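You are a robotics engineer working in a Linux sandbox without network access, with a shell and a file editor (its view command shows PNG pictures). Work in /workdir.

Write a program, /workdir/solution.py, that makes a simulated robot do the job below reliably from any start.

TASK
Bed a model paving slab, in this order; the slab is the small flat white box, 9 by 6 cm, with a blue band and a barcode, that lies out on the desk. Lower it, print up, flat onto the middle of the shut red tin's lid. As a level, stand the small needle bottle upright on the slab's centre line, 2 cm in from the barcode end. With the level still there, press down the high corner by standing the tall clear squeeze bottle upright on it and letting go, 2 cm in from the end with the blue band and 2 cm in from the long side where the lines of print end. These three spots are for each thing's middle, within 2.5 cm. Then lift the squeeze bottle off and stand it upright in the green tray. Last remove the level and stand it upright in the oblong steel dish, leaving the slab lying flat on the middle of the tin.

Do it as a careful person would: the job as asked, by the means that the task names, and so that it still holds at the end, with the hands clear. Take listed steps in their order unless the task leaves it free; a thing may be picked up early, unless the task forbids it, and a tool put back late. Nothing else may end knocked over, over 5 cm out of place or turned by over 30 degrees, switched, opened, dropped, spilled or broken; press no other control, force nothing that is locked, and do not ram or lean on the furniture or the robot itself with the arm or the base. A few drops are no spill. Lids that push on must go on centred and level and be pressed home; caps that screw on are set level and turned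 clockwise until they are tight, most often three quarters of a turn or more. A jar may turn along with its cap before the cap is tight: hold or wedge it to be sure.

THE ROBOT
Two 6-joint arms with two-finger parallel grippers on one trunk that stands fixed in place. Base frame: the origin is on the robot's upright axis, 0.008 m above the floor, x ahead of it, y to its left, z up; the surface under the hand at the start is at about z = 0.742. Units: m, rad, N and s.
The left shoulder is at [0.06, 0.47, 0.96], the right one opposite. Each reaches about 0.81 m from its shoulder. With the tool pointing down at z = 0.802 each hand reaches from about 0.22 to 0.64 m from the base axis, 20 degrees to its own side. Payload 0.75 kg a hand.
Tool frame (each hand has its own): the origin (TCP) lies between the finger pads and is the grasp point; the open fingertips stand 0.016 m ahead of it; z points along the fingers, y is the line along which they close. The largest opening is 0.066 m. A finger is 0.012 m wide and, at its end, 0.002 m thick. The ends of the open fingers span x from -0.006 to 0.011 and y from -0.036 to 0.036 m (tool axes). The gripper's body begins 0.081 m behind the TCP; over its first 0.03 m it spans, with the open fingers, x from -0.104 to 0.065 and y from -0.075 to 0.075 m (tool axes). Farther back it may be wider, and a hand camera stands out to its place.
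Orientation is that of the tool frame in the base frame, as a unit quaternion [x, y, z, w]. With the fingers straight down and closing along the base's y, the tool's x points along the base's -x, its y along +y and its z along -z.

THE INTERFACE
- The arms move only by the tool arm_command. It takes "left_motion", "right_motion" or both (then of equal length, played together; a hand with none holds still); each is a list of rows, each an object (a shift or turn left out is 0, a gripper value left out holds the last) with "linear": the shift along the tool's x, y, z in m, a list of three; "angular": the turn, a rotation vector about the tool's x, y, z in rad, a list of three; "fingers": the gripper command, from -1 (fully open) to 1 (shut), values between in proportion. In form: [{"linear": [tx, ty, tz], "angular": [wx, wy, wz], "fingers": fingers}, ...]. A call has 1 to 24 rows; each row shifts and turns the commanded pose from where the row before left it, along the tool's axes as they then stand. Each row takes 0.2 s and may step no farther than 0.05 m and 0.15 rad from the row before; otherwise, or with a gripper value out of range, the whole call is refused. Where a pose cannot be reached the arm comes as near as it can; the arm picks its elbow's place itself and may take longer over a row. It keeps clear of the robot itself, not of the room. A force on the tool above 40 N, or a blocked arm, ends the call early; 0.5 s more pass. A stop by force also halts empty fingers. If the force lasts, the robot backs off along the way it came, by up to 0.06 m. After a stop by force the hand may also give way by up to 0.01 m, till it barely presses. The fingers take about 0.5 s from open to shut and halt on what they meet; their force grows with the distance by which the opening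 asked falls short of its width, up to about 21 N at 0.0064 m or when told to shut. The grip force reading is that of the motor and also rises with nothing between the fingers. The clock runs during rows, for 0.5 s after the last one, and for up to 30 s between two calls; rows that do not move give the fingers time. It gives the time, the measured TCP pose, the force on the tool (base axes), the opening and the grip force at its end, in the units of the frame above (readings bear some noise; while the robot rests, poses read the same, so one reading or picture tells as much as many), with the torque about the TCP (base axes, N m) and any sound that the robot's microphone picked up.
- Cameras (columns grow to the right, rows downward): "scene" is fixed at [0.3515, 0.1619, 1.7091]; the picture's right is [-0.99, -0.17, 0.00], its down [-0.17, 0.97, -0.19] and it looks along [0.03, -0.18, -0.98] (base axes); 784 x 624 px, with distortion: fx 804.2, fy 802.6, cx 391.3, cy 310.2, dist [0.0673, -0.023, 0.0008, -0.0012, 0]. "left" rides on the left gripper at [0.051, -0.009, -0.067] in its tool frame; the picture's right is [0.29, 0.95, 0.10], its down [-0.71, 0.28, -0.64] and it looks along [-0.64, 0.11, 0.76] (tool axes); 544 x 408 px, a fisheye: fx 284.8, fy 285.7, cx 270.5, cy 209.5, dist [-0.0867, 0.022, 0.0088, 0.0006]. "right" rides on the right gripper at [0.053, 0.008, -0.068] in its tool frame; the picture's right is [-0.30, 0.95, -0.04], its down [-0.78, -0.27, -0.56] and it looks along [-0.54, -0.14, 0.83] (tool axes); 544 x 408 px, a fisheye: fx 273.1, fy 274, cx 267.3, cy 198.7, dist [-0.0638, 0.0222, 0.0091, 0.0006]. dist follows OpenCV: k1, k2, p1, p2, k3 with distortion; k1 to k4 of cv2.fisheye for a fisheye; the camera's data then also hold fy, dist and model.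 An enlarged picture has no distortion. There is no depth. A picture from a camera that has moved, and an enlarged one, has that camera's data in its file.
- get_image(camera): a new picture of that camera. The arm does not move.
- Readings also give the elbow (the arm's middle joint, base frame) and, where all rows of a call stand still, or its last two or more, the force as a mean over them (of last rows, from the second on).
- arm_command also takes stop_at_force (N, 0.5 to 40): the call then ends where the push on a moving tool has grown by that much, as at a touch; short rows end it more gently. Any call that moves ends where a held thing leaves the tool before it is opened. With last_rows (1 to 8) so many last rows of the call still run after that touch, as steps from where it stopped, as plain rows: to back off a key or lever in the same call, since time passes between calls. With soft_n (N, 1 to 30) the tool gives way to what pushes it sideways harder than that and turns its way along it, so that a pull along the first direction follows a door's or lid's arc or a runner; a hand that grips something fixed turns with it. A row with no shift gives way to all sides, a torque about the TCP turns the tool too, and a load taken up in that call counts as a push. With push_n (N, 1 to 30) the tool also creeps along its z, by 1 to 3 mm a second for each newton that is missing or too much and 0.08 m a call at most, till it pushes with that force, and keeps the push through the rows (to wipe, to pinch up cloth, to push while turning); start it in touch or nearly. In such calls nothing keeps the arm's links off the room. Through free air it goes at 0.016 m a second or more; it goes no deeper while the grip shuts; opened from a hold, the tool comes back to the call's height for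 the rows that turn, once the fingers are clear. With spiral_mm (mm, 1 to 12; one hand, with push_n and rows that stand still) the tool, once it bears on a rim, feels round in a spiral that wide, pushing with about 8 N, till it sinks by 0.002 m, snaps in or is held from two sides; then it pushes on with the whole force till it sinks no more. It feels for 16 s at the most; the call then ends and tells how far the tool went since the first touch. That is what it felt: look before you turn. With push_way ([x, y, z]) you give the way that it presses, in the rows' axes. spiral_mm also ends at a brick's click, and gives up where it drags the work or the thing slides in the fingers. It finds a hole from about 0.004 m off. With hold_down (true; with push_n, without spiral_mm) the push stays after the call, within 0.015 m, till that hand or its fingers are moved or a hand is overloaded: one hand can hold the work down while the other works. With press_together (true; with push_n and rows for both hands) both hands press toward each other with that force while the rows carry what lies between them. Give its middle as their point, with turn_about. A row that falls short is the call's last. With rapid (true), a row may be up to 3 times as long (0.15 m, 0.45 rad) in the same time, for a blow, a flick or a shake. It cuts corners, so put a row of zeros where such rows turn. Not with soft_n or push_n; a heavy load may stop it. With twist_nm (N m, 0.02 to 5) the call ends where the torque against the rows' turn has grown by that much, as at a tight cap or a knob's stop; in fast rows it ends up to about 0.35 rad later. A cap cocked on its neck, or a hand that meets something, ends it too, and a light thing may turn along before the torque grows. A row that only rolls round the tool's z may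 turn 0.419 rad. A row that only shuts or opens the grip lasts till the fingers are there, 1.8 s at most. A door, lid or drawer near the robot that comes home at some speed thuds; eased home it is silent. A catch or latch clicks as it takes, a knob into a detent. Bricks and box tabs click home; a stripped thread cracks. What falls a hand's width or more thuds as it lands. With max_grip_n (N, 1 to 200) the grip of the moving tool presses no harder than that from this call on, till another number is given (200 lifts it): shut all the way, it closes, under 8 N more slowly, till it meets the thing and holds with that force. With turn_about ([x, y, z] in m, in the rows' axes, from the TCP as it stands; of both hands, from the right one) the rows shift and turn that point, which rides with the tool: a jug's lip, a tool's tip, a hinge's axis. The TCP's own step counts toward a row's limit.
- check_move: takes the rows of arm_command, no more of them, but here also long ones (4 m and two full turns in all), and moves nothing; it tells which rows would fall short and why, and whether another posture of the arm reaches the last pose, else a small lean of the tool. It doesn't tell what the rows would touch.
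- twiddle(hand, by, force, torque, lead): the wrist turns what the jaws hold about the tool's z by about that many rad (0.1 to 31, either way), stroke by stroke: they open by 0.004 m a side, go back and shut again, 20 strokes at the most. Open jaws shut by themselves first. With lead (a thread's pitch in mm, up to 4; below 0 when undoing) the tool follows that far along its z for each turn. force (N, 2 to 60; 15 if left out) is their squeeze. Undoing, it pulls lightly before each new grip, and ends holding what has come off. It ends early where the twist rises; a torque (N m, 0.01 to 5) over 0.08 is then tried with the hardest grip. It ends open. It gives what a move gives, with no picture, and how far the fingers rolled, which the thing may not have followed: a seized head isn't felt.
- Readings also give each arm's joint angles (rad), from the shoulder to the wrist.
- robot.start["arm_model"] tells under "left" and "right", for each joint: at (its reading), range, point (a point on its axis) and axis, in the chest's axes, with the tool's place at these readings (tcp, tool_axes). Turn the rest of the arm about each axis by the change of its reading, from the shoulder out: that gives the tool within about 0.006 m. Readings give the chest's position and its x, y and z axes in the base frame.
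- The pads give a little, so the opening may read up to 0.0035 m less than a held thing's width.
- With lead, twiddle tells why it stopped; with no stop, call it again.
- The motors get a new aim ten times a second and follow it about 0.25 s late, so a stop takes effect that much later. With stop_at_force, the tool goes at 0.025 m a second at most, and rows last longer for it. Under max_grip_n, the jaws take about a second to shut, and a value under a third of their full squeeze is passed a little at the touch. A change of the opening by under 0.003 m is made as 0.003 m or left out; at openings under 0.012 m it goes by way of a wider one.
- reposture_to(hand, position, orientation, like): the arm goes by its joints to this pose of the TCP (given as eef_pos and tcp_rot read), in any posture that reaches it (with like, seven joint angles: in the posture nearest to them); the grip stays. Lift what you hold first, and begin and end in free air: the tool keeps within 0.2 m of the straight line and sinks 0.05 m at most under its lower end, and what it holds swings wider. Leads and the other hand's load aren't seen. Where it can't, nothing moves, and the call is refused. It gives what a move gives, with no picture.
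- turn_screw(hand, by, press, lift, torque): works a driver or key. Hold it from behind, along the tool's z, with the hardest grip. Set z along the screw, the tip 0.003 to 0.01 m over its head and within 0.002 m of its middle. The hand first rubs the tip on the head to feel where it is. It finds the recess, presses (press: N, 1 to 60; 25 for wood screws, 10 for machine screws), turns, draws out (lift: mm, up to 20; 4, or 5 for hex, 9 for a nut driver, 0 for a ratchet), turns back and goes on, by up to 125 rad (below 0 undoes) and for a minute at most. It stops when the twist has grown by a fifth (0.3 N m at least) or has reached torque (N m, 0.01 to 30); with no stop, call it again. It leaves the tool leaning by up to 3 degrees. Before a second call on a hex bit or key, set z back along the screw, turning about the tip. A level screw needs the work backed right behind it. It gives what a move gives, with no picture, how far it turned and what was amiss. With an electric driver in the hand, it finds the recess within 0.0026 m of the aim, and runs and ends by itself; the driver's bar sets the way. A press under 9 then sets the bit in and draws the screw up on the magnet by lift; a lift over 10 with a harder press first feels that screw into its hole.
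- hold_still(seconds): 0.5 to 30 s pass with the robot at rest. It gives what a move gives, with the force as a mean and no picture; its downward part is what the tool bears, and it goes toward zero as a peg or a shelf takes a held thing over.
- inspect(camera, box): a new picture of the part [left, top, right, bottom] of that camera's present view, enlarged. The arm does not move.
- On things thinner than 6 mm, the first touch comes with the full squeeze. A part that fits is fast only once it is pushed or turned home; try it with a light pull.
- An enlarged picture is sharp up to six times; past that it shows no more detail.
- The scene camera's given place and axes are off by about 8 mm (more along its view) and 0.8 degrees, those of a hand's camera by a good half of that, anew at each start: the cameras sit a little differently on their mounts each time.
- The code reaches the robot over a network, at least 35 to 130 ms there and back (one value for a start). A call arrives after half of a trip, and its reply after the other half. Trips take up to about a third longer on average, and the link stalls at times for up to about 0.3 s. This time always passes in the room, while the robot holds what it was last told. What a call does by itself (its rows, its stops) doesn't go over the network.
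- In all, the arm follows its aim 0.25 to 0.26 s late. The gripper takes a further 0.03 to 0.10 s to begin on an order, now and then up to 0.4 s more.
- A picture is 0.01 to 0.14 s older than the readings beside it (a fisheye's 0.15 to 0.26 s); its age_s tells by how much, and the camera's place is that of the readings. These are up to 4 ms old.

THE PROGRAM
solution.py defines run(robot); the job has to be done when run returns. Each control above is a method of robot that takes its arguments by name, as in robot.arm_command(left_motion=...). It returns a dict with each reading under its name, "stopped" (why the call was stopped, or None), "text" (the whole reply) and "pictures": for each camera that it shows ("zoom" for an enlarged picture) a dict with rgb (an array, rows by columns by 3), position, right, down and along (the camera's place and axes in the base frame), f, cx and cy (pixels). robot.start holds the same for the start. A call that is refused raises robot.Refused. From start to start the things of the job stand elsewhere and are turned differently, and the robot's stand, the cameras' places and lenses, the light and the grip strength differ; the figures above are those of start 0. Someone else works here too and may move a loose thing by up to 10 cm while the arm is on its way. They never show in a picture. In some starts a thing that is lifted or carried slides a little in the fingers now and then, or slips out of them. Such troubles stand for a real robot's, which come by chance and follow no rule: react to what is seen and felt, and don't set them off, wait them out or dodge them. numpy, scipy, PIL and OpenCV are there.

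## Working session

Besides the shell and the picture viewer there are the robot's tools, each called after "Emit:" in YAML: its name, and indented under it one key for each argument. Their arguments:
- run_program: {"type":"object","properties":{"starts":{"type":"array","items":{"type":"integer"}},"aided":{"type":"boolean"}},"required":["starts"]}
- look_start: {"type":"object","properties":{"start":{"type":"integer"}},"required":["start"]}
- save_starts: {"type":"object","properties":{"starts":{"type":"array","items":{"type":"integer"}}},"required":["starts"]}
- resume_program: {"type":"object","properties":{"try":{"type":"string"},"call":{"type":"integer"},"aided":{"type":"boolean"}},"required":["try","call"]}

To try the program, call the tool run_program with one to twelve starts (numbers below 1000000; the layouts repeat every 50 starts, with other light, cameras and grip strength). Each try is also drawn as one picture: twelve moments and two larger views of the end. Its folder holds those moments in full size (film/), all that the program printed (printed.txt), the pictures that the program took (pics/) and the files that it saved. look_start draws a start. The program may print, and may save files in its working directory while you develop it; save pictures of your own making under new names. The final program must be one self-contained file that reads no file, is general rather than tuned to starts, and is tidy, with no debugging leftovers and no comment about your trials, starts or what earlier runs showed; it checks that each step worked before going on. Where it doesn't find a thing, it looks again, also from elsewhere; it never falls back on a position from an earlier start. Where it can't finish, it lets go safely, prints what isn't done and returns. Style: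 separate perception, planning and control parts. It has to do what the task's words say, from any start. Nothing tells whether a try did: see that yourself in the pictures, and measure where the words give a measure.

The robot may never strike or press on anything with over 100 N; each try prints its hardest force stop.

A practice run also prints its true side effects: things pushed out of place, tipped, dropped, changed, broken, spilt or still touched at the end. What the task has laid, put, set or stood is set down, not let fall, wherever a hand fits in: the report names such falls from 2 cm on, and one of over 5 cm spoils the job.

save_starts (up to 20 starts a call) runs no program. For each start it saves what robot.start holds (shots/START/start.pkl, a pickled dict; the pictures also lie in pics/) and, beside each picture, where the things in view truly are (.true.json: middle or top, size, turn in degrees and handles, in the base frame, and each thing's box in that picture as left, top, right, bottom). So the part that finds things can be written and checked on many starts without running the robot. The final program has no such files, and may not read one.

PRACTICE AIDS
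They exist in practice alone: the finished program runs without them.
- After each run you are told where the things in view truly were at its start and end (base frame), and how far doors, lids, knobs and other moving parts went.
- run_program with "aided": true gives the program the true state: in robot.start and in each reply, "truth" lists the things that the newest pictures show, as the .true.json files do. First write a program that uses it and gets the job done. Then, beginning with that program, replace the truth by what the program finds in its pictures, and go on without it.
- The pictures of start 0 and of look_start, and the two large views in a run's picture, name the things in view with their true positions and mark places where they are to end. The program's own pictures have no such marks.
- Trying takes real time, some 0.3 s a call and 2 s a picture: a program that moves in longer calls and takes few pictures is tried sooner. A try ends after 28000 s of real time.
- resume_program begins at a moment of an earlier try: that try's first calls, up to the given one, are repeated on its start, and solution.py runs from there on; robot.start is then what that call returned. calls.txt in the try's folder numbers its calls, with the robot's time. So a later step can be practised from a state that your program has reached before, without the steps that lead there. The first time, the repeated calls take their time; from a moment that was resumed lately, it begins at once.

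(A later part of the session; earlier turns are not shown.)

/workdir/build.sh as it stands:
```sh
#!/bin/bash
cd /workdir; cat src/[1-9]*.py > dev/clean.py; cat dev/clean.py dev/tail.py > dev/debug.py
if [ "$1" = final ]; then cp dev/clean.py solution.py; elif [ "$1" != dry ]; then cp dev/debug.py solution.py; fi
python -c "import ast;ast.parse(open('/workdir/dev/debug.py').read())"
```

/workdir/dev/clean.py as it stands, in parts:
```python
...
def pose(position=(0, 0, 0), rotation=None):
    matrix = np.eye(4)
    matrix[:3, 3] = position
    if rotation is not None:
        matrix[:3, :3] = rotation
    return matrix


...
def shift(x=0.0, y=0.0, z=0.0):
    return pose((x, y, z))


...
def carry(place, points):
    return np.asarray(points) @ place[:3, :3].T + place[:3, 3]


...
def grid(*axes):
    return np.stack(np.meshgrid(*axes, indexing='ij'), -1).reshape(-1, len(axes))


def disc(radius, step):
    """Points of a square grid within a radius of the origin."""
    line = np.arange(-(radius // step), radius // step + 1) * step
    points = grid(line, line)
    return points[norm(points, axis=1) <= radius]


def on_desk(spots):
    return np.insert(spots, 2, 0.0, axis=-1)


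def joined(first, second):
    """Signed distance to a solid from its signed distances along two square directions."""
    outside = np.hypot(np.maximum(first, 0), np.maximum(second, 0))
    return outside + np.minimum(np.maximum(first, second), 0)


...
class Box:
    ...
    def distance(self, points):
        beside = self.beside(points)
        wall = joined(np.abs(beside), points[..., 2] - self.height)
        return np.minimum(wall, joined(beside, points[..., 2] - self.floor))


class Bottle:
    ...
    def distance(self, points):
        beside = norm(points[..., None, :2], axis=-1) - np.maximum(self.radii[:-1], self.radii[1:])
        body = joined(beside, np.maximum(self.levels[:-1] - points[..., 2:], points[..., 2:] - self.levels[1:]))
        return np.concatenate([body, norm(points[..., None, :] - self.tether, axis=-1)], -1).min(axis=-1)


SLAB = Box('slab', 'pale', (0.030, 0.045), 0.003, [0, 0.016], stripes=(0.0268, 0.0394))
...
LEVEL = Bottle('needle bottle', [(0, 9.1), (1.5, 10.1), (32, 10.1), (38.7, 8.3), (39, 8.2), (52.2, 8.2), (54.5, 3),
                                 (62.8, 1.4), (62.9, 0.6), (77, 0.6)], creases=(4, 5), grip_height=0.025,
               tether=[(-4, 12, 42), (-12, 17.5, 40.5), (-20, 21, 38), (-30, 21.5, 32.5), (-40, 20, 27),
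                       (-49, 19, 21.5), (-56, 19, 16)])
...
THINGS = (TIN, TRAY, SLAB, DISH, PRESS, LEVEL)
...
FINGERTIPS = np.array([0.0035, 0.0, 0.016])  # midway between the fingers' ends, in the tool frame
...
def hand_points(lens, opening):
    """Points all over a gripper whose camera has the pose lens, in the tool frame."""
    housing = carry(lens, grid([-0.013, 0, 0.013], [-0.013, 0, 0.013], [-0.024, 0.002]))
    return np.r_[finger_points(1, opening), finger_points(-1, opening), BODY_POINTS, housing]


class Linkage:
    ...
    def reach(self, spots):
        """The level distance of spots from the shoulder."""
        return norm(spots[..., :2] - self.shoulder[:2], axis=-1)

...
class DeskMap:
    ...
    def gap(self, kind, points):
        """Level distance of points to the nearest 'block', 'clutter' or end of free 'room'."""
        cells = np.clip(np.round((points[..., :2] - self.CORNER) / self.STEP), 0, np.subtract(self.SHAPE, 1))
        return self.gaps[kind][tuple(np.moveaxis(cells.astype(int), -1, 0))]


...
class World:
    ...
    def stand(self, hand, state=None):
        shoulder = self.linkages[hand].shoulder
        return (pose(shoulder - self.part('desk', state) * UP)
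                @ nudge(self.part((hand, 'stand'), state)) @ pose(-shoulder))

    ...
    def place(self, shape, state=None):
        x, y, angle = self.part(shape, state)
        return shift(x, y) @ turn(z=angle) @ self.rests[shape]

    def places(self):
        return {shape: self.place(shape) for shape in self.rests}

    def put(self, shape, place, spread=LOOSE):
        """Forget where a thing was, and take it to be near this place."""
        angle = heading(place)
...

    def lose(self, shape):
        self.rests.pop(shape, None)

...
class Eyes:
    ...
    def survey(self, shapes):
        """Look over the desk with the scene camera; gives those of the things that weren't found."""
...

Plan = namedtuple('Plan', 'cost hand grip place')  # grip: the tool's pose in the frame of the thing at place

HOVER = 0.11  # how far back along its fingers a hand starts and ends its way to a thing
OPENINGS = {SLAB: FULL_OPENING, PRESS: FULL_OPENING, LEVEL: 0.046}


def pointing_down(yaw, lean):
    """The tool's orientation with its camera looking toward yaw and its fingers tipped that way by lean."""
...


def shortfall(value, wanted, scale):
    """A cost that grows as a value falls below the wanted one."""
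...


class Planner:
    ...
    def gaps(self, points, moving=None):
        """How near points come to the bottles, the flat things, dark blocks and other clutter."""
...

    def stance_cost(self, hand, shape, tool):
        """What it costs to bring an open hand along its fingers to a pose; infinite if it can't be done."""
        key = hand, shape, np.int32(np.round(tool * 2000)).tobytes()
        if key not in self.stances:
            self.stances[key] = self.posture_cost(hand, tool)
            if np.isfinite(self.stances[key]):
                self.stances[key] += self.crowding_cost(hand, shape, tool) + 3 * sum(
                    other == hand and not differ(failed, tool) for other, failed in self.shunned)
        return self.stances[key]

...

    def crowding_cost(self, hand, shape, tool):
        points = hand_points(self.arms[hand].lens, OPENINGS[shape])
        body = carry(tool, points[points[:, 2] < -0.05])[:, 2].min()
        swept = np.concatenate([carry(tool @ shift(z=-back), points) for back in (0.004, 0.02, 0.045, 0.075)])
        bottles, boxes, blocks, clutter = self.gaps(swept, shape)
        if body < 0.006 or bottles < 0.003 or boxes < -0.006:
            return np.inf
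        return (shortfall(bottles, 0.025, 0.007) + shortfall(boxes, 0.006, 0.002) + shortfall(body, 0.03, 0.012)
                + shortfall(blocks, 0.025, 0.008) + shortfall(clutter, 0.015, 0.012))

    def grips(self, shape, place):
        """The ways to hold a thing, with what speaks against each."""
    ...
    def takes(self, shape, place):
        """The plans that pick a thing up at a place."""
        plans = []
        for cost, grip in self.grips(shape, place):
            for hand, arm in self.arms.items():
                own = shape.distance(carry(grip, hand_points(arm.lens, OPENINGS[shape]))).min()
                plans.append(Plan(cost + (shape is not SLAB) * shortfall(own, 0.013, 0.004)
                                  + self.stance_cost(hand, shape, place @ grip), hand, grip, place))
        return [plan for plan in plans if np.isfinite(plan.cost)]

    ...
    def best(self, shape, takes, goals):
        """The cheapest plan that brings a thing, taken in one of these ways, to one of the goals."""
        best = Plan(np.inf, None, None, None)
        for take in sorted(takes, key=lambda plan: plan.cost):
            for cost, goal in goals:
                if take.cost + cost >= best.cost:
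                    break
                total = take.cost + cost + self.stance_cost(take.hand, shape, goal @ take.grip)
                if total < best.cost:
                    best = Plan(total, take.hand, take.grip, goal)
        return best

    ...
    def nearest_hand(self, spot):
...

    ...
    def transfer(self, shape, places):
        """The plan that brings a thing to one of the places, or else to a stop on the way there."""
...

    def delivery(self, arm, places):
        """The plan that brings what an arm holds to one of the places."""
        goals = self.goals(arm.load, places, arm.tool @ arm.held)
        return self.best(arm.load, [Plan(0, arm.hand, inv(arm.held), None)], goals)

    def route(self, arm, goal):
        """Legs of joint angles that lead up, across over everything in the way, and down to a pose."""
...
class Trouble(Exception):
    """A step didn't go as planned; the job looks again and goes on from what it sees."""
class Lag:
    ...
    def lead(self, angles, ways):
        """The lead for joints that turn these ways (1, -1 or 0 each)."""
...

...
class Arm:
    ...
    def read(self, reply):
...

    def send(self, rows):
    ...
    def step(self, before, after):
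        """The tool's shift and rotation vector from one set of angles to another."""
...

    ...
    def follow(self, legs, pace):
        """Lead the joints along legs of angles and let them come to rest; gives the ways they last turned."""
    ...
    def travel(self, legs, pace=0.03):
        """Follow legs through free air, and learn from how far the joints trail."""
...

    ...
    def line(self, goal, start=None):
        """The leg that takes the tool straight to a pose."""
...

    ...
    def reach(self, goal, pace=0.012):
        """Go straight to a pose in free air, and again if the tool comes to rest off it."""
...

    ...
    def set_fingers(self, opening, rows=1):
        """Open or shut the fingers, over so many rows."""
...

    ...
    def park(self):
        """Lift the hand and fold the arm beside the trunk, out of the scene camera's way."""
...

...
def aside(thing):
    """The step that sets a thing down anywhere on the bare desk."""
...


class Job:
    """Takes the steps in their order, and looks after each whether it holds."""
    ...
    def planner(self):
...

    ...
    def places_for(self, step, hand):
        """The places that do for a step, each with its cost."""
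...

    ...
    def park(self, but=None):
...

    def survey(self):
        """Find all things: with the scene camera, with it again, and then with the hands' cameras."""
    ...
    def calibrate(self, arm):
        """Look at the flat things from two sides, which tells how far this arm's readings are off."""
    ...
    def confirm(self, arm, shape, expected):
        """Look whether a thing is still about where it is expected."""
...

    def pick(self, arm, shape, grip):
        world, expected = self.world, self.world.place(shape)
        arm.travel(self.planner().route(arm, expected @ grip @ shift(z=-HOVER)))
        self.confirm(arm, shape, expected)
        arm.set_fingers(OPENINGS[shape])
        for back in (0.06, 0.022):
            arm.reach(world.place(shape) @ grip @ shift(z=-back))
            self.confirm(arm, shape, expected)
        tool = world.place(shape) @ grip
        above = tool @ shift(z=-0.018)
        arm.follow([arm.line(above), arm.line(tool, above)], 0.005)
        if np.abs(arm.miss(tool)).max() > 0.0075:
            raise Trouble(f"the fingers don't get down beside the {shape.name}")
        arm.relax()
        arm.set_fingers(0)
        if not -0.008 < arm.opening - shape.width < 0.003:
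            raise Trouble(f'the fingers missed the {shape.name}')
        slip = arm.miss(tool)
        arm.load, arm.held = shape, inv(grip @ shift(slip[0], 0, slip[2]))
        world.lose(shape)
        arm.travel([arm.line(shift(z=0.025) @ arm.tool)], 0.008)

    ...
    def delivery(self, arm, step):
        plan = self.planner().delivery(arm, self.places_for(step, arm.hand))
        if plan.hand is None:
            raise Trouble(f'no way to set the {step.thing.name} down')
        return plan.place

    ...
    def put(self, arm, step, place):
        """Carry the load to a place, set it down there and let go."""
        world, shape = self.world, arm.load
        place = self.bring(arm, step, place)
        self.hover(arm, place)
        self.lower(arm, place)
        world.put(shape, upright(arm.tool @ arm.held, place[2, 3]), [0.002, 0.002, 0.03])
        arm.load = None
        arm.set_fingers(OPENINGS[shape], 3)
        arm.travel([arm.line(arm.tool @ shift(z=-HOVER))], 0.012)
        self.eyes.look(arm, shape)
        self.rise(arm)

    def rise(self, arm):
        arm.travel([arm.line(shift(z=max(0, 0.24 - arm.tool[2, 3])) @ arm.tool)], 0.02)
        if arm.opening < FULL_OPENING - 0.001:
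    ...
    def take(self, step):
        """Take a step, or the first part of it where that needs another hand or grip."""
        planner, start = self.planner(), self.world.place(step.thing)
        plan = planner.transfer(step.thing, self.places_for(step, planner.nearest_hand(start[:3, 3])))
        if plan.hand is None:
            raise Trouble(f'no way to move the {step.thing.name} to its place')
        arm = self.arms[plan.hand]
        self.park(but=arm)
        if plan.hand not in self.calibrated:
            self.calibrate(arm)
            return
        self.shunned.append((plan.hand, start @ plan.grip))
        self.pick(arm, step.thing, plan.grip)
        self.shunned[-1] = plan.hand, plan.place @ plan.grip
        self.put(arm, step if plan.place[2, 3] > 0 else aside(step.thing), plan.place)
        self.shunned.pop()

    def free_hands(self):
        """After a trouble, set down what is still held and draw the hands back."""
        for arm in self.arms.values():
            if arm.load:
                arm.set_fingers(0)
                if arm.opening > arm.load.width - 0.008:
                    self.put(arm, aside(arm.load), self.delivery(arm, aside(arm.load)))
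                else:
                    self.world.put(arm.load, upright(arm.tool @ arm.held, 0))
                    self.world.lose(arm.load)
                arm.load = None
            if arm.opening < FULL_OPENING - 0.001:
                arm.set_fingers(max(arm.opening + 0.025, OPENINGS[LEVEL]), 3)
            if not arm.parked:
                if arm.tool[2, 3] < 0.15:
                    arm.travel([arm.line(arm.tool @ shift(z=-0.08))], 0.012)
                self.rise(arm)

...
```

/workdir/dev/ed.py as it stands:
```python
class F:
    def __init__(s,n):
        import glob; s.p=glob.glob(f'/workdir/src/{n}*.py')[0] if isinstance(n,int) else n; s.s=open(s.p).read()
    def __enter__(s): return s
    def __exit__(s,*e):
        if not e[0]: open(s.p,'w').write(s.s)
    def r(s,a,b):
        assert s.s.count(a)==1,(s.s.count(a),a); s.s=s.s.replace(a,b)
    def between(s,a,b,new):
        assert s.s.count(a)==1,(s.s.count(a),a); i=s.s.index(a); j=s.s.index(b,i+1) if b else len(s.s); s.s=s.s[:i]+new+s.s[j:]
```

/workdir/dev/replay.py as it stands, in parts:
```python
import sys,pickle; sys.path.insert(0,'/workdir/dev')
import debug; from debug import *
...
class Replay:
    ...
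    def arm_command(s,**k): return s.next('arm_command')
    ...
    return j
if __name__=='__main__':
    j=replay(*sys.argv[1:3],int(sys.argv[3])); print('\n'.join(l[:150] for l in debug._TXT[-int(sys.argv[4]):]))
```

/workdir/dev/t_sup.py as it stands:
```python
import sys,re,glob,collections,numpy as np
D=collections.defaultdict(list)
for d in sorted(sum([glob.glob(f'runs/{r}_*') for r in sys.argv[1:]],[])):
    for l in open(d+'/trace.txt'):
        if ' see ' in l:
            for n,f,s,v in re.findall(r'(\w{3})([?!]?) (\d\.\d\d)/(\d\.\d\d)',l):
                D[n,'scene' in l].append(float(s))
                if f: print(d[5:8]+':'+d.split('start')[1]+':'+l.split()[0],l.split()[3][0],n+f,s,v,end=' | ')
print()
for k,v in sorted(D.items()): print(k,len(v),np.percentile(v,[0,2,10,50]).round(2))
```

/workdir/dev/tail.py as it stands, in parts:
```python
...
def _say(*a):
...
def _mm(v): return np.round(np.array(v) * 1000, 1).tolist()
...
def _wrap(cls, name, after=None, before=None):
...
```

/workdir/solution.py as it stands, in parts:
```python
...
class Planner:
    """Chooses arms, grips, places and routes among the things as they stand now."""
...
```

Emit:
run_program:
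  starts: [16]
  aided: true

```text
start 16: the program ran to its end; ended at 2 s after 13 calls; force stops 0; side effects: none; picture: runs/014_start16/film.png
truly, at the start (base frame, m): boxed charge port middle [0.306, -0.064, 0.759], turned 92.0 degrees; red battery tin middle [0.309, 0.098, 0.769], turned 9.0 degrees; needle bottle middle [0.287, -0.289, 0.775], turned 90.0 degrees; squeeze bottle middle [0.401, 0.146, 0.794], turned 109.0 degrees; green ready tray top [0.547, 0.233, 0.753], turned 86.0 degrees; steel parts dish top [0.314, -0.181, 0.752], turned 97.0 degrees; nozzle cap middle [0.401, 0.146, 0.847], turned 109.0 degrees; battery tin lid middle [0.31, 0.096, 0.788], turned to -0.0 degrees (shut 0.0, open 100.0); needle cap middle [0.293, -0.264, 0.81], turned 90.0 degrees; steel parts dish middle [0.314, -0.181, 0.757], turned 97.0 degrees; black desk speaker middle [0.532, 0.063, 0.784], turned 93.0 degrees; large box lid middle [0.6, -0.309, 0.827], turned to 103.9 degrees (shut 0.0, open 104.0); black flex cable middle [0.544, -0.111, 0.767], turned 102.0 degrees; small parts bag middle [0.547, -0.11, 0.765], its own corners [[0.569, -0.151, 0.765], [0.573, -0.071, 0.765], [0.525, -0.069, 0.765], [0.521, -0.149, 0.765]], 100% lying open; green ready tray middle [0.547, 0.233, 0.761], turned 86.0 degrees; small box lid middle [0.601, -0.403, 0.827], turned to 103.9 degrees (shut 0.0, open 104.0)
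truly, at the end (base frame, m): boxed charge port middle [0.306, -0.064, 0.759], turned 92.0 degrees; red battery tin middle [0.309, 0.098, 0.769], turned 9.0 degrees; needle bottle middle [0.287, -0.289, 0.775], turned 90.0 degrees; squeeze bottle middle [0.401, 0.146, 0.794], turned 109.0 degrees; green ready tray top [0.547, 0.233, 0.753], turned 86.0 degrees; steel parts dish top [0.314, -0.181, 0.752], turned 97.0 degrees; nozzle cap middle [0.401, 0.146, 0.847], turned 109.0 degrees; battery tin lid middle [0.31, 0.096, 0.788], turned to -0.0 degrees (shut 0.0, open 100.0); needle cap middle [0.293, -0.264, 0.81], turned 90.0 degrees; steel parts dish middle [0.314, -0.181, 0.757], turned 97.0 degrees; black desk speaker middle [0.532, 0.063, 0.784], turned 93.0 degrees; large box lid middle [0.6, -0.309, 0.827], turned to 103.9 degrees (shut 0.0, open 104.0); black flex cable middle [0.544, -0.111, 0.767], turned 102.0 degrees; small parts bag middle [0.547, -0.11, 0.765], its own corners [[0.569, -0.151, 0.765], [0.573, -0.071, 0.765], [0.525, -0.069, 0.765], [0.521, -0.149, 0.765]], 100% lying open; green ready tray middle [0.547, 0.233, 0.761], turned 86.0 degrees; small box lid middle [0.601, -0.403, 0.827], turned to 103.9 degrees (shut 0.0, open 104.0)
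truly, parts that move: battery tin lid turns from 0 (shut) to 100 (open) degrees: -0 at the start, -0 to -0 on the way, -0 at the end; large box lid turns from 0 (shut) to 104 (open) degrees: 103.9 at the start, 103.9 to 103.9 on the way, 103.9 at the end; small box lid turns from 0 (shut) to 104 (open) degrees: 103.9 at the start, 103.9 to 103.9 on the way, 103.9 at the end
cur [0.3326 0.1202 1.0339] [0.3333 0.1193 1.0268]
top ([0.1, 0.1, 0.845], True)
0.15 ([0.15, 0.1, 0.845], True);0.16 ([0.16, 0.1, 0.845], True);0.17 ([0.17, 0.1, 0.845], True);0.18 ([0.18, 0.1, 0.845], True);0.19 ([0.19, 0.1, 0.845], True);
0.68 None;0.72 None;0.8 None;
front ([0.245, 0.1, 0.72], True) ([0.235, 0.1, 0.74], True) ([0.285, 0.1, 0.72], True)
side ([0.06, 0.67, 0.72], True)
```

```bash
cd /workdir; PYTHONPATH=dev python - <<'E'
from ed import F
with F(4) as f:
    f.r('''        """How near points come to the bottles, the flat things, dark blocks and other clutter."""''','''        """How near points come to the bottles, the flat things, dark blocks, other clutter and the robot."""''')
    f.between('''        return [*gaps.values(), *(joined(''','''    def stance_cost(''','''        blocks, clutter = (joined(self.world.desk.gap(kind, points) - 0.004, points[:, 2] - height).min()
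                           for kind, height in (('block', self.BLOCK_HEIGHT), ('clutter', self.CLUTTER_HEIGHT)))
        return Gaps(gaps[Bottle], gaps[Box], blocks, clutter, self.plate_gap(points))

    def plate_gap(self, points):
        """How near points come to the plate on which the arms stand."""
        corner = carry(self.world.stand('left'), self.arms['left'].linkage.shoulder + self.PLATE_CORNER)
        x, y, z = (np.c_[points[:, 0], np.abs(points[:, 1]), points[:, 2]] - corner).T
        return joined(joined(x, y), z).min()

''')
    f.r('''    BLOCK_HEIGHT, CLUTTER_HEIGHT = 0.125, 0.07
''','''    BLOCK_HEIGHT, CLUTTER_HEIGHT = 0.125, 0.07
    PLATE_CORNER = np.array([0.12, 0.125, -0.127])  # from the left shoulder
''')
    f.r('''
HOVER = ''','''Gaps = namedtuple('Gaps', 'bottles boxes blocks clutter plate')

HOVER = ''')
    f.between('''        bottles, boxes, blocks, clutter = self.gaps(swept, shape)''','''    def grips(''','''        gaps = self.gaps(swept, shape)
        if body < 0.006 or gaps.bottles < 0.003 or gaps.boxes < -0.006 or gaps.plate < 0.006:
            return np.inf
        sight_line = np.linspace(tool, tool @ shift(z=-HOVER) @ self.arms[hand].lens, 12)[:, :3, 3]
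        return (shortfall(gaps.bottles, 0.025, 0.007) + shortfall(gaps.boxes, 0.006, 0.002)
                + shortfall(gaps.blocks, 0.025, 0.008) + shortfall(gaps.clutter, 0.015, 0.012)
                + shortfall(gaps.plate, 0.035, 0.007) + shortfall(self.plate_gap(sight_line), 0.03, 0.012)
                + shortfall(body, 0.03, 0.012))

''')
    f.r("np.radians(np.arange(-20, 41, 10))","np.radians(np.arange(-30, 41, 10))")
    f.r('''                bottles, _, blocks, _ = self.gaps(carry(goal, shape.hull), shape)
                total = cost + shortfall(bottles, 0.015, 0.004) + shortfall(blocks, 0.015, 0.008)
''','''                gaps = self.gaps(carry(goal, shape.hull), shape)
                total = cost + shortfall(gaps.bottles, 0.015, 0.004) + shortfall(gaps.blocks, 0.015, 0.008)
''')
    f.r("self.gaps(knots, LEVEL)[1]","self.gaps(knots, LEVEL).boxes")
with F(5) as f:
    f.r("[-np.sign(self.linkage.shoulder[1]) * np.pi / 2, -0.25","[-1.9 * np.sign(self.linkage.shoulder[1]), -0.25")
    f.between('''    def send(self, rows):''','''    def step(''','''    def send(self, rows):
        """Play rows; where they don't run to their end, the command starts again from where the arm is."""
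        for part in np.array_split(rows, -(-len(rows) // 24)):
            before = self.angles
            try:
                reply = self.robot.arm_command(**{f'{self.hand}_motion': list(part)}, max_grip_n=self.GRIP_FORCE)
            except self.robot.Refused as refusal:
                self.command = before + self.lag.lead(before, 0)
                raise Trouble(f'the {self.hand} arm refused a move ({refusal})')
            self.read(reply)
            if reply['stopped']:
                self.command = self.angles
                raise Trouble(f"the {self.hand} arm stopped ({reply['stopped']})")
            if 'out of reach' in reply['text']:
                self.command = self.angles + self.lag.lead(self.angles, np.sign(self.angles - before))
                raise Trouble(f'the {self.hand} arm fell short')

''')
E
./build.sh; export OMP_NUM_THREADS=1; python dev/t_sup.py 013 | head -1; grep -h "lowered" runs/013_*/trace.txt | sed -E 's/.*off \[(.*)\] tilt/\1,/' | python -c "
import sys,numpy as np; A=np.array([eval(l) for l in sys.stdin]); print(len(A),np.percentile(A,[0,10,50,90,100],axis=0).round(1))"; grep -c "NOT SEEN" runs/013_*/trace.txt | grep -v ":0"; dev/tr 13 20 0 999 | grep -B7 -A1 "TRUE red\|TROUBLE" | cut -c1-120
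```

```text
013:12:101 l ste? 1.00 0.42 | 013:14:128 l ste? 0.84 0.41 | 013:14:187 l gre? 1.00 0.29 | 013:15:20 l gre? 0.93 0.58 | 013:19:15 s ste! 0.97 1.00 | 013:19:36 l ste! 0.92 0.68 | 013:19:43 s ste! 0.95 1.00 | 013:19:72 r squ? 0.64 0.74 | 013:20:53 r gre? 0.75 0.32 | 013:21:135 l gre? 1.00 0.28 | 
48 [[-5.9 -4.  -0.6  0.1]
 [-1.8 -2.7 -0.1  0.2]
 [-0.1 -1.4  1.1  0.5]
 [ 2.   1.1  3.3  1. ]
 [ 4.3  2.4  5.7  1.6]]
runs/013_start11/trace.txt:2
19 go r err [-0.2,1.4,1.0] q [2,2,-9,2,9,-2] z 125.3
20 see right red 1.00/0.39 sla 1.00/1.00 ste 1.00/0.46 S=2
21 fingers (0.066,) 0.066 [429.5,-127.8,125.2]
22 TRUE boxed charge port [0.435,-0.079,0.749] yaw 81.0 tilt 0
22 go r err [0.4,1.2,1.5] q [-1,-1,-4,7,2,-4] z 78.8
22 reach miss [-0.7,1.3,-1.3] [-4.3,2.3,2.5] at [448.2,-130.3,78.8]
23 see right red 0.95/0.29 ste 0.93/0.36 nee 1.00/0.25 S=3
23 TROUBLE the hand's camera doesn't show the slab
23 FREE_HANDS red[-7,1] gre[-8,0] sla[44,-57] ste[-6,2] squ[-8,1] nee[-7,1]
--
34 fingers (0.066,) 0.066 [370.5,-68.4,125.7]
35 go r err [0.8,1.0,0.7] q [0,1,-4,-2,0,0] z 78.0
35 reach miss [-0.8,1.1,-0.4] [-2.0,-2.7,-0.5] at [388.4,-71.1,78.0]
36 see right red 0.96/0.34 ste 0.99/1.00 sla 0.97/1.00 S=2
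37 go r err [0.0,1.6,1.1] q [3,1,-5,-5,3,5] z 42.7
37 reach miss [-0.2,1.5,-1.1] [-0.6,-4.8,0.0] at [400.6,-72.9,42.7]
38 see right ste 0.96/0.74 sla 0.92/1.00 S=0
39 TRUE red battery tin [0.427,0.022,0.759] yaw 72.0 tilt 0
39 go r err [0.8,0.7,1.0] q [0,-1,-1,-2,-2,2] z 21.9
```

```bash
cd /workdir; PYTHONPATH=dev python - <<'E'
from ed import F
with F(4) as f:
    f.r('''Plan = namedtuple('Plan', 'cost hand grip place')  # grip: the tool's pose in the frame of the thing at place
''','''Plan = namedtuple('Plan', 'cost hand opening grip place')  # grip: the tool's pose in the frame of the thing
NO_PLAN = Plan(np.inf, None, None, None, None)
''')
    f.r('''LEVEL: 0.046}
''','''LEVEL: 0.046}
DRAG_OPENING = 0.024
''')
    f.r('''    def stance_cost(self, hand, shape, tool):''','''    def stance_cost(self, hand, opening, shape, tool):''')
    f.r("key = hand, shape, np","key = hand, opening, shape, np")
    f.r("self.crowding_cost(hand, shape, tool) + 3","self.crowding_cost(hand, opening, shape, tool) + 3")
    f.r('''    def crowding_cost(self, hand, shape, tool):
        points = hand_points(self.arms[hand].lens, OPENINGS[shape])''','''    def crowding_cost(self, hand, opening, shape, tool):
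        points = hand_points(self.arms[hand].lens, opening)''')
    f.between('''        plans = []
        for cost, grip in self.grips''','''        return [plan for plan in plans''','''        plans, opening = [], OPENINGS[shape]
        for cost, grip in self.grips(shape, place):
            for hand, arm in self.arms.items():
                total = cost + self.stance_cost(hand, opening, shape, place @ grip)
                if isinstance(shape, Bottle) and np.isfinite(total):
                    total += shortfall(shape.distance(carry(grip, hand_points(arm.lens, opening))).min(), 0.013, 0.004)
                plans.append(Plan(total, hand, opening, grip, place))
''')
    f.r("        best = Plan(np.inf, None, None, None)\n","        best = NO_PLAN\n")
    f.r("self.stance_cost(take.hand, shape, goal @ take.grip)","self.stance_cost(take.hand, take.opening, shape, goal @ take.grip)")
    f.r("best = Plan(total, take.hand, take.grip, goal)","best = take._replace(cost=total, place=goal)")
    f.r("[Plan(0, arm.hand, inv(arm.held), None)]","[Plan(0, arm.hand, OPENINGS[arm.load], inv(arm.held), None)]")
    f.r('''    def delivery(self, arm, places):''','''    def take_cost(self, shape, place):
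        return min((plan.cost for plan in self.takes(shape, place)), default=np.inf)

    def drag(self):
        """The plan that drags the slab, under the fingertips, out of a spot that is too tight to grip it in."""
        start = self.places[SLAB]
        tight = self.take_cost(SLAB, start) - 6
        if tight < 0:
            return NO_PLAN
        least, goals = np.minimum(self.gaps(carry(start, SLAB.hull), SLAB), 0.008) - 0.002, []
        for offset in on_desk(disc(0.076, 0.015)):
            way = carry(start, SLAB.hull) + np.linspace(0, offset, 5)[:, None]
            if self.world.desk.gap('room', way[-1]).min() > 0 and all(self.gaps(np.concatenate(way), SLAB) > least):
                lack = np.maximum(np.subtract(Gaps(0.05, 0.025, 0.06, 0.03, 0.09), self.gaps(way[-1], SLAB)), 0)
                goals.append((norm(lack) + 0.1 * norm(offset), pose(offset) @ start))
        goals = [(self.take_cost(SLAB, goal), goal) for _, goal in sorted(goals, key=lambda goal: goal[0])[:6]]
        holds = []
        for yaw, lean, offset in grid(np.radians(np.arange(0, 360, 30)), [-0.35, 0, 0.35], [-0.02, 0, 0.02]):
            grip = shift(0, offset, SLAB.height) @ pointing_down(yaw, lean) @ pose(-FINGERTIPS)
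            holds += [Plan(abs(lean) + 20 * abs(offset) + self.stance_cost(hand, DRAG_OPENING, SLAB, start @ grip),
                           hand, DRAG_OPENING, grip, start) for hand in self.arms]
        plan = self.best(SLAB, holds, sorted(goals, key=lambda goal: goal[0]))
        return plan if plan.cost < tight else NO_PLAN

    def delivery(self, arm, places):''')
with F(6) as f:
    f.between('''    def pick(self''','''        above = tool @ shift(z=-0.018)''','''    def approach(self, arm, shape, plan):
        """Bring the fingers to just above their place at a thing, watching it; gives the tool's pose there."""
        world, expected = self.world, self.world.place(shape)
        arm.travel(self.planner().route(arm, expected @ plan.grip @ shift(z=-HOVER)))
        self.confirm(arm, shape, expected)
        arm.set_fingers(plan.opening)
        for back in (0.06, 0.022):
            arm.reach(world.place(shape) @ plan.grip @ shift(z=-back))
            self.confirm(arm, shape, expected)
        return world.place(shape) @ plan.grip

    def drag(self, arm, plan):
        """Rest the fingertips on the slab and slide it along the desk."""
        start, end = (shift(z=-0.009) @ tool for tool in (self.approach(arm, SLAB, plan), plan.place @ plan.grip))
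        arm.follow([arm.line(start), arm.line(end, start)], 0.004)
        self.world.put(SLAB, plan.place)
        self.withdraw(arm, SLAB)

    def pick(self, arm, shape, plan):
        """Grip a thing and lift it."""
        tool = self.approach(arm, shape, plan)
''')
    f.r("inv(grip @ shift(slip[0], 0, slip[2]))\n        world.lose(shape)","inv(plan.grip @ shift(slip[0], 0, slip[2]))\n        self.world.lose(shape)")
    f.r('''        arm.set_fingers(OPENINGS[shape], 3)
        arm.travel([arm.line(arm.tool @ shift(z=-HOVER))], 0.012)
''','''        arm.set_fingers(OPENINGS[shape], 3)
        self.withdraw(arm, shape)

    def withdraw(self, arm, shape):
        """Draw the fingers back from a thing, look how it is left, and lift the hand."""
        arm.travel([arm.line(arm.tool @ shift(z=-HOVER))], 0.012)
''')
    f.between('''        plan = planner.transfer(step.thing''','''    def free_hands''','''        plan = planner.drag() if step.thing is SLAB and start[2, 3] < 0.001 else NO_PLAN
        if plan is NO_PLAN:
            plan = planner.transfer(step.thing, self.places_for(step, planner.nearest_hand(start[:3, 3])))
        if plan is NO_PLAN:
            raise Trouble(f'no way to move the {step.thing.name} to its place')
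        arm = self.arms[plan.hand]
        self.park(but=arm)
        if plan.hand not in self.calibrated:
            self.calibrate(arm)
            return
        self.shunned.append((plan.hand, start @ plan.grip))
        if plan.opening == DRAG_OPENING:
            self.drag(arm, plan)
        else:
            self.pick(arm, step.thing, plan)
            self.shunned[-1] = plan.hand, plan.place @ plan.grip
            self.put(arm, step if plan.place[2, 3] > 0 else aside(step.thing), plan.place)
        self.shunned.pop()

''')
    f.r('''        if plan.hand is None:
            raise Trouble(f'no way to set''','''        if plan is NO_PLAN:
            raise Trouble(f'no way to set''')
E
cat >> dev/tail.py <<'E'
_wrap(Planner, 'drag', lambda r, p: r.hand and _say('PLAN drag', r.hand, 'cost %.1f' % r.cost, 'by', _mm((r.place - p.places[SLAB])[:2, 3])))
E
./build.sh dry
cat > dev/t_move.py <<'E'
import sys,time,pickle,glob; sys.path.insert(0,'/workdir/dev')
from replay import *
def first(d):
    r=Replay(d[5:8],d.split('start')[1]); j=Job(r)
    try: j.survey()
    except End: return None
    return j
if __name__=='__main__':
  rng=np.random.default_rng(int(sys.argv[1]))
  for d in sorted(glob.glob(f'runs/{sys.argv[2]}_*')):
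    j=first(d); w=j.world; p0=w.place(SLAB); out=[]
    while len(out)<6:
        a=rng.uniform(0,6.28); r=rng.uniform(.05,.1); p=shift(r*np.cos(a),r*np.sin(a))@p0; w.put(SLAB,p); P=j.planner(); h=carry(p,SLAB.hull); g=P.gaps(np.r_[h,carry(p,SLAB.hull*.6)],SLAB)
        if min(g)<.004 or w.desk.gap('room',carry(p,SLAB.hull*.9)).min()<=0: continue
        t=time.time(); c=P.take_cost(SLAB,p); dr=P.drag(); tk=min(P.takes(SLAB,p),key=lambda q:q.cost,default=None)
        s='%.0f'%c
        if c>5 and tk:
            gg=P.gaps(carry(p@tk.grip@shift(z=-.004),hand_points(j.arms[tk.hand].lens,.066)),SLAB); s+=str(np.int32(np.minimum(gg,.099)*1e3).tolist()).replace(' ','')
        out.append(s+(' D%.0f/%.0fmm'%(dr.cost,1e3*norm((dr.place-p)[:2,3])) if dr.hand else ''))
    print(d[5:],' | '.join(out),flush=True)
E
export OMP_NUM_THREADS=1; (python dev/t_move.py 1 012 > /tmp/a 2>&1 & python dev/t_move.py 2 013 > /tmp/b 2>&1; wait); cat /tmp/a /tmp/b
```

```text
Traceback (most recent call last):
  File "/workdir/dev/t_move.py", line 11, in <module>
    j=first(d); w=j.world; p0=w.place(SLAB); out=[]
  File "/workdir/dev/t_move.py", line 5, in first
    try: j.survey()
         ~~~~~~~~^^
  File "/workdir/dev/debug.py", line 1445, in survey
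    missing = self.eyes.survey(THINGS)
  File "/workdir/dev/debug.py", line 1697, in g
    try: r = f(*a, **k)
             ~^^^^^^^^^
  File "/workdir/dev/debug.py", line 1697, in g
    try: r = f(*a, **k)
             ~^^^^^^^^^
  File "/workdir/dev/debug.py", line 919, in survey
    world, view = self.world, self.scene_view()
                              ~~~~~~~~~~~~~~~^^
  File "/workdir/dev/debug.py", line 1701, in g
    if after: after(r, *a, **k)
              ~~~~~^^^^^^^^^^^^
  File "/workdir/dev/debug.py", line 1722, in _keep
    _V.append((r, max(i for i, x in enumerate(_LOG) if x[0] in ('get_image', 'inspect')), e.world.places()))
                  ~~~^^^^^^^^^^^^^^^^^^^^^^^^^^^^^^^^^^^^^^^^^^^^^^^^^^^^^^^^^^^^^^^^^^^
ValueError: max() iterable argument is empty
Traceback (most recent call last):
  File "/workdir/dev/t_move.py", line 11, in <module>
    j=first(d); w=j.world; p0=w.place(SLAB); out=[]
  File "/workdir/dev/t_move.py", line 5, in first
    try: j.survey()
         ~~~~~~~~^^
  File "/workdir/dev/debug.py", line 1445, in survey
    missing = self.eyes.survey(THINGS)
  File "/workdir/dev/debug.py", line 1697, in g
    try: r = f(*a, **k)
             ~^^^^^^^^^
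  File "/workdir/dev/debug.py", line 1697, in g
    try: r = f(*a, **k)
             ~^^^^^^^^^
  File "/workdir/dev/debug.py", line 919, in survey
    world, view = self.world, self.scene_view()
                              ~~~~~~~~~~~~~~~^^
  File "/workdir/dev/debug.py", line 1701, in g
    if after: after(r, *a, **k)
              ~~~~~^^^^^^^^^^^^
  File "/workdir/dev/debug.py", line 1722, in _keep
    _V.append((r, max(i for i, x in enumerate(_LOG) if x[0] in ('get_image', 'inspect')), e.world.places()))
                  ~~~^^^^^^^^^^^^^^^^^^^^^^^^^^^^^^^^^^^^^^^^^^^^^^^^^^^^^^^^^^^^^^^^^^^
ValueError: max() iterable argument is empty
```

```bash
cd /workdir; export OMP_NUM_THREADS=1; sed -i 's/j=Job(r)$/debug._LOG.clear(); debug._V.clear(); j=Job(debug._Spy(r))/' dev/t_move.py; python - <<'E'
s=open('dev/t_move.py').read()
s=s.replace("""    try: j.survey()
""","""    r.i=min(i for i,x in enumerate(r.L) if x[0]=='get_image')-1
    for a in j.arms.values(): a.read(r.L[r.i][2])
    try: j.eyes.survey(THINGS)
""")
open('dev/t_move.py','w').write(s)
E
time (python dev/t_move.py 1 012 > /tmp/a 2>&1 & python dev/t_move.py 2 013 > /tmp/b 2>&1; wait); tail -qn 10 /tmp/a /tmp/b
```

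```text
012_start10 0 | 1 | 0 | 0 | 0 | 1
012_start13 0 | 0 | 4 | 0 | 1 | 1
012_start2 0 | 0 | 0 | 0 | 23[99,-1,99,99,99] D1/54mm | 0
012_start37 0 | 0 | 0 | 0 | 0 | 0
012_start4 0 | 4 | 1 | 1 | 0 | 1
012_start7 1 | 0 | 0 | 0 | 0 | 1
012_start8 0 | 0 | 1 | 0 | 0 | 0
012_start9 3 | 2 | 1 | 1 | 2 | 1
013_start11 0 | 0 | 0 | 0 | 0 | 0
013_start12 0 | 3 | 0 | 1 | 1 | 0
013_start14 1 | 0 | 1 | 1 | 1 | 0
013_start15 7[13,30,99,37,99] | 7[44,71,44,-4,99] | 3 | 6[57,99,28,-4,99] | 1 | 2
013_start16 0 | 0 | 0 | 0 | 0 | 2
013_start17 4 | 4 | 2 | 1 | 0 | 1
013_start18 22[33,-3,71,46,97] D0/47mm | 3 | 2 | 1 | 0 | 0
013_start19 4 | 3 | 3 | 1 | 1 | 1
013_start20 3 | 1 | 4 | 0 | 2 | 0
013_start21 0 | 4 | 0 | 0 | 0 | 0
real	1m4.691s
user	1m45.790s
sys	0m1.998s
```

```bash
cd /workdir; cat > dev/hook_drag.py <<'E'
_tc, _P0 = Planner.take_cost, []
def _take_cost(p, shape, place):
    _P0.append(place)
    return 30 if norm((place - _P0[0])[:2, 3]) < 0.035 else _tc(p, shape, place)
Planner.take_cost = _take_cost
_sl = Job.steps_left
Job.steps_left = lambda j: [s for s in _sl(j) if s.thing is SLAB]
ROUNDS = 6
E
./build.sh; cat dev/hook_drag.py >> solution.py
```

```text
(no output)
```

Emit:
run_program:
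  starts: [18,16,22]
  aided: true

```text
start 18: the program ran to its end; ended at 99 s after 48 calls; force stops 0; side effects: none; picture: runs/015_start18/film.png
truly, at the start (base frame, m): boxed charge port middle [0.445, -0.053, 0.751], turned 101.0 degrees; red battery tin middle [0.343, 0.047, 0.761], turned 92.0 degrees; needle bottle middle [0.376, -0.166, 0.767], turned 106.0 degrees; squeeze bottle middle [0.326, 0.216, 0.786], turned -127.0 degrees; green ready tray top [0.534, 0.249, 0.745], turned 102.0 degrees; steel parts dish top [0.311, -0.155, 0.745], turned 74.0 degrees; needle cap middle [0.375, -0.14, 0.802], turned 106.0 degrees; nozzle cap middle [0.326, 0.216, 0.839], turned -127.0 degrees; steel parts dish middle [0.311, -0.155, 0.749], turned 74.0 degrees; black flex cable middle [0.542, -0.091, 0.76], turned 102.0 degrees; battery tin lid middle [0.345, 0.047, 0.78], turned to -0.0 degrees (shut 0.0, open 100.0); small parts bag middle [0.545, -0.09, 0.758], its own corners [[0.566, -0.132, 0.758], [0.572, -0.052, 0.758], [0.524, -0.049, 0.758], [0.519, -0.128, 0.758]], 100% lying open; tablet screen middle [0.593, -0.111, 0.756], turned 90.0 degrees; earpiece speaker middle [0.603, -0.121, 0.76], turned 68.0 degrees; large box lid middle [0.595, -0.29, 0.819], turned to 103.9 degrees (shut 0.0, open 104.0); tablet housing middle [0.598, -0.112, 0.748], turned 90.0 degrees
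truly, at the end (base frame, m): boxed charge port middle [0.343, 0.052, 0.789], turned 101.0 degrees; red battery tin middle [0.343, 0.047, 0.761], turned 92.0 degrees; needle bottle middle [0.376, -0.166, 0.767], turned 106.0 degrees; squeeze bottle middle [0.326, 0.216, 0.786], turned -127.0 degrees; green ready tray top [0.534, 0.249, 0.745], turned 102.0 degrees; steel parts dish top [0.311, -0.155, 0.745], turned 74.0 degrees; nozzle cap middle [0.326, 0.216, 0.839], turned -127.0 degrees; steel parts dish middle [0.311, -0.155, 0.749], turned 74.0 degrees; needle cap middle [0.375, -0.14, 0.802], turned 106.0 degrees
truly, parts that move: battery tin lid turns from 0 (shut) to 100 (open) degrees: -0 at the start, -0 to -0 on the way, -0 at the end; large box lid turns from 0 (shut) to 104 (open) degrees: 103.9 at the start, 103.9 to 103.9 on the way, 103.9 at the end
Done.
calls 49 clock 98.9 cpu 13

start 16: the program ran to its end; ended at 145 s after 71 calls; force stops 0; side effects: none; picture: runs/015_start16/film.png
truly, at the start (base frame, m): boxed charge port middle [0.306, -0.064, 0.759], turned 92.0 degrees; red battery tin middle [0.309, 0.098, 0.769], turned 9.0 degrees; needle bottle middle [0.287, -0.289, 0.775], turned 90.0 degrees; squeeze bottle middle [0.401, 0.146, 0.794], turned 109.0 degrees; green ready tray top [0.547, 0.233, 0.753], turned 86.0 degrees; steel parts dish top [0.314, -0.181, 0.752], turned 97.0 degrees; nozzle cap middle [0.401, 0.146, 0.847], turned 109.0 degrees; battery tin lid middle [0.31, 0.096, 0.788], turned to -0.0 degrees (shut 0.0, open 100.0); needle cap middle [0.293, -0.264, 0.81], turned 90.0 degrees; steel parts dish middle [0.314, -0.181, 0.757], turned 97.0 degrees; black desk speaker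 middle [0.532, 0.063, 0.784], turned 93.0 degrees; large box lid middle [0.6, -0.309, 0.827], turned to 103.9 degrees (shut 0.0, open 104.0); black flex cable middle [0.544, -0.111, 0.767], turned 102.0 degrees; small parts bag middle [0.547, -0.11, 0.765], its own corners [[0.569, -0.151, 0.765], [0.573, -0.071, 0.765], [0.525, -0.069, 0.765], [0.521, -0.149, 0.765]], 100% lying open; green ready tray middle [0.547, 0.233, 0.761], turned 86.0 degrees; small box lid middle [0.601, -0.403, 0.827], turned to 103.9 degrees (shut 0.0, open 104.0)
truly, at the end (base frame, m): boxed charge port middle [0.311, 0.096, 0.797], turned 93.0 degrees; red battery tin middle [0.309, 0.098, 0.769], turned 9.0 degrees; needle bottle middle [0.287, -0.289, 0.775], turned 90.0 degrees; squeeze bottle middle [0.401, 0.146, 0.794], turned 109.0 degrees; green ready tray top [0.547, 0.233, 0.753], turned 86.0 degrees; steel parts dish top [0.314, -0.181, 0.752], turned 97.0 degrees; needle cap middle [0.293, -0.264, 0.81], turned 90.0 degrees; battery tin lid middle [0.31, 0.096, 0.788], turned to -0.0 degrees (shut 0.0, open 100.0); steel parts dish middle [0.314, -0.181, 0.757], turned 97.0 degrees
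truly, parts that move: battery tin lid turns from 0 (shut) to 100 (open) degrees: -0 at the start, -0 to -0 on the way, -0 at the end; large box lid turns from 0 (shut) to 104 (open) degrees: 103.9 at the start, 103.9 to 103.9 on the way, 103.9 at the end; small box lid turns from 0 (shut) to 104 (open) degrees: 103.9 at the start, 103.9 to 103.9 on the way, 103.9 at the end
Done.
calls 72 clock 143.9 cpu 14

start 22: the program ran to its end; ended at 99 s after 50 calls; force stops 0; side effects: none; picture: runs/015_start22/film.png
truly, at the start (base frame, m): boxed charge port middle [0.707, 0.494, 0.766], turned 144.0 degrees; red battery tin middle [0.47, 0.563, 0.776], turned 94.0 degrees; needle bottle middle [0.76, 0.352, 0.782], turned 117.0 degrees; squeeze bottle middle [0.309, 0.627, 0.801], turned -63.0 degrees; green ready tray top [0.54, 0.833, 0.76], turned 144.0 degrees; steel parts dish top [0.649, 0.379, 0.759], turned 123.0 degrees; nozzle cap middle [0.309, 0.627, 0.854], turned -63.0 degrees; battery tin lid middle [0.473, 0.563, 0.795], turned to -0.0 degrees (shut 0.0, open 100.0); steel parts dish middle [0.649, 0.379, 0.764], turned 123.0 degrees; needle cap middle [0.755, 0.376, 0.817], turned 117.0 degrees
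truly, at the end (base frame, m): boxed charge port middle [0.474, 0.562, 0.804], turned 144.0 degrees; needle bottle middle [0.76, 0.352, 0.782], turned 117.0 degrees; squeeze bottle middle [0.309, 0.627, 0.801], turned -63.0 degrees; green ready tray top [0.54, 0.833, 0.76], turned 144.0 degrees; steel parts dish top [0.649, 0.379, 0.759], turned 123.0 degrees
truly, parts that move: battery tin lid turns from 0 (shut) to 100 (open) degrees: -0 at the start, -0 to -0 on the way, -0 at the end
Done.
calls 51 clock 98.1 cpu 9
```

```bash
cd /workdir; for s in 18 16 22; do echo == $s; dev/tr 15 $s 0 999 | grep -E "PLAN|TRUE boxed|ADOPT slab" | cut -c1-80 | head -9; done
```

```text
== 18
6 ADOPT slab [428.0,-49.4,0.0] yaw 101
9 PLAN drag right cost 0.9 by [-45.0,0.0]
18 PLAN slab right cost 1.6 ('lean 10',[0.0,-1.4,20.2],'from',[447.2,-53.4,0.0],
29 TRUE boxed charge port [0.444,-0.049,0.751] yaw 101.0 tilt 0
30 TRUE boxed charge port [0.444,-0.047,0.776] yaw 101.0 tilt 0
31 TRUE boxed charge port [0.341,0.051,0.827] yaw 101.0 tilt 0
33 TRUE boxed charge port [0.341,-0.04,0.845] yaw 102.0 tilt 1
35 TRUE boxed charge port [0.341,0.049,0.826] yaw 101.0 tilt 1
36 TRUE boxed charge port [0.342,0.048,0.802] yaw 101.0 tilt 1
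== 16
6 ADOPT slab [291.8,-63.1,0.0] yaw 93
9 PLAN drag right cost 0.1 by [45.0,-15.0]
17 PLAN drag right cost 0.3 by [45.0,0.0]
26 TRUE boxed charge port [0.308,-0.062,0.759] yaw 93.0 tilt 0
27 TRUE boxed charge port [0.343,-0.061,0.759] yaw 93.0 tilt 0
35 PLAN slab left cost 3.0 ('lean 20',[-0.0,1.0,20.9],'from',[341.9,-54.7,0.0],'
43 PLAN slab left cost 3.4 ('lean 20',[-0.0,1.0,20.9],'from',[341.9,-58.3,0.0],'
54 TRUE boxed charge port [0.344,-0.064,0.759] yaw 93.0 tilt 0
55 TRUE boxed charge port [0.344,-0.066,0.783] yaw 93.0 tilt 0
== 22
6 ADOPT slab [699.2,488.4,0.0] yaw 144
9 PLAN slab left cost 5.9 ('lean 30',[0.0,9.6,17.6],'from',[701.0,488.9,0.0],'to
19 PLAN slab left cost 6.6 ('lean 30',[0.0,19.6,17.6],'from',[706.0,490.5,0.0],'
30 TRUE boxed charge port [0.709,0.493,0.769] yaw 145.0 tilt 0
31 TRUE boxed charge port [0.708,0.492,0.788] yaw 145.0 tilt 1
32 TRUE boxed charge port [0.666,0.522,0.85] yaw 146.0 tilt 2
33 TRUE boxed charge port [0.469,0.561,0.842] yaw 145.0 tilt 0
35 TRUE boxed charge port [0.469,0.563,0.813] yaw 144.0 tilt 0
36 TRUE boxed charge port [0.469,0.565,0.815] yaw 144.0 tilt 1
```

```bash
cd /workdir; ./build.sh
```

```text
(no output)
```

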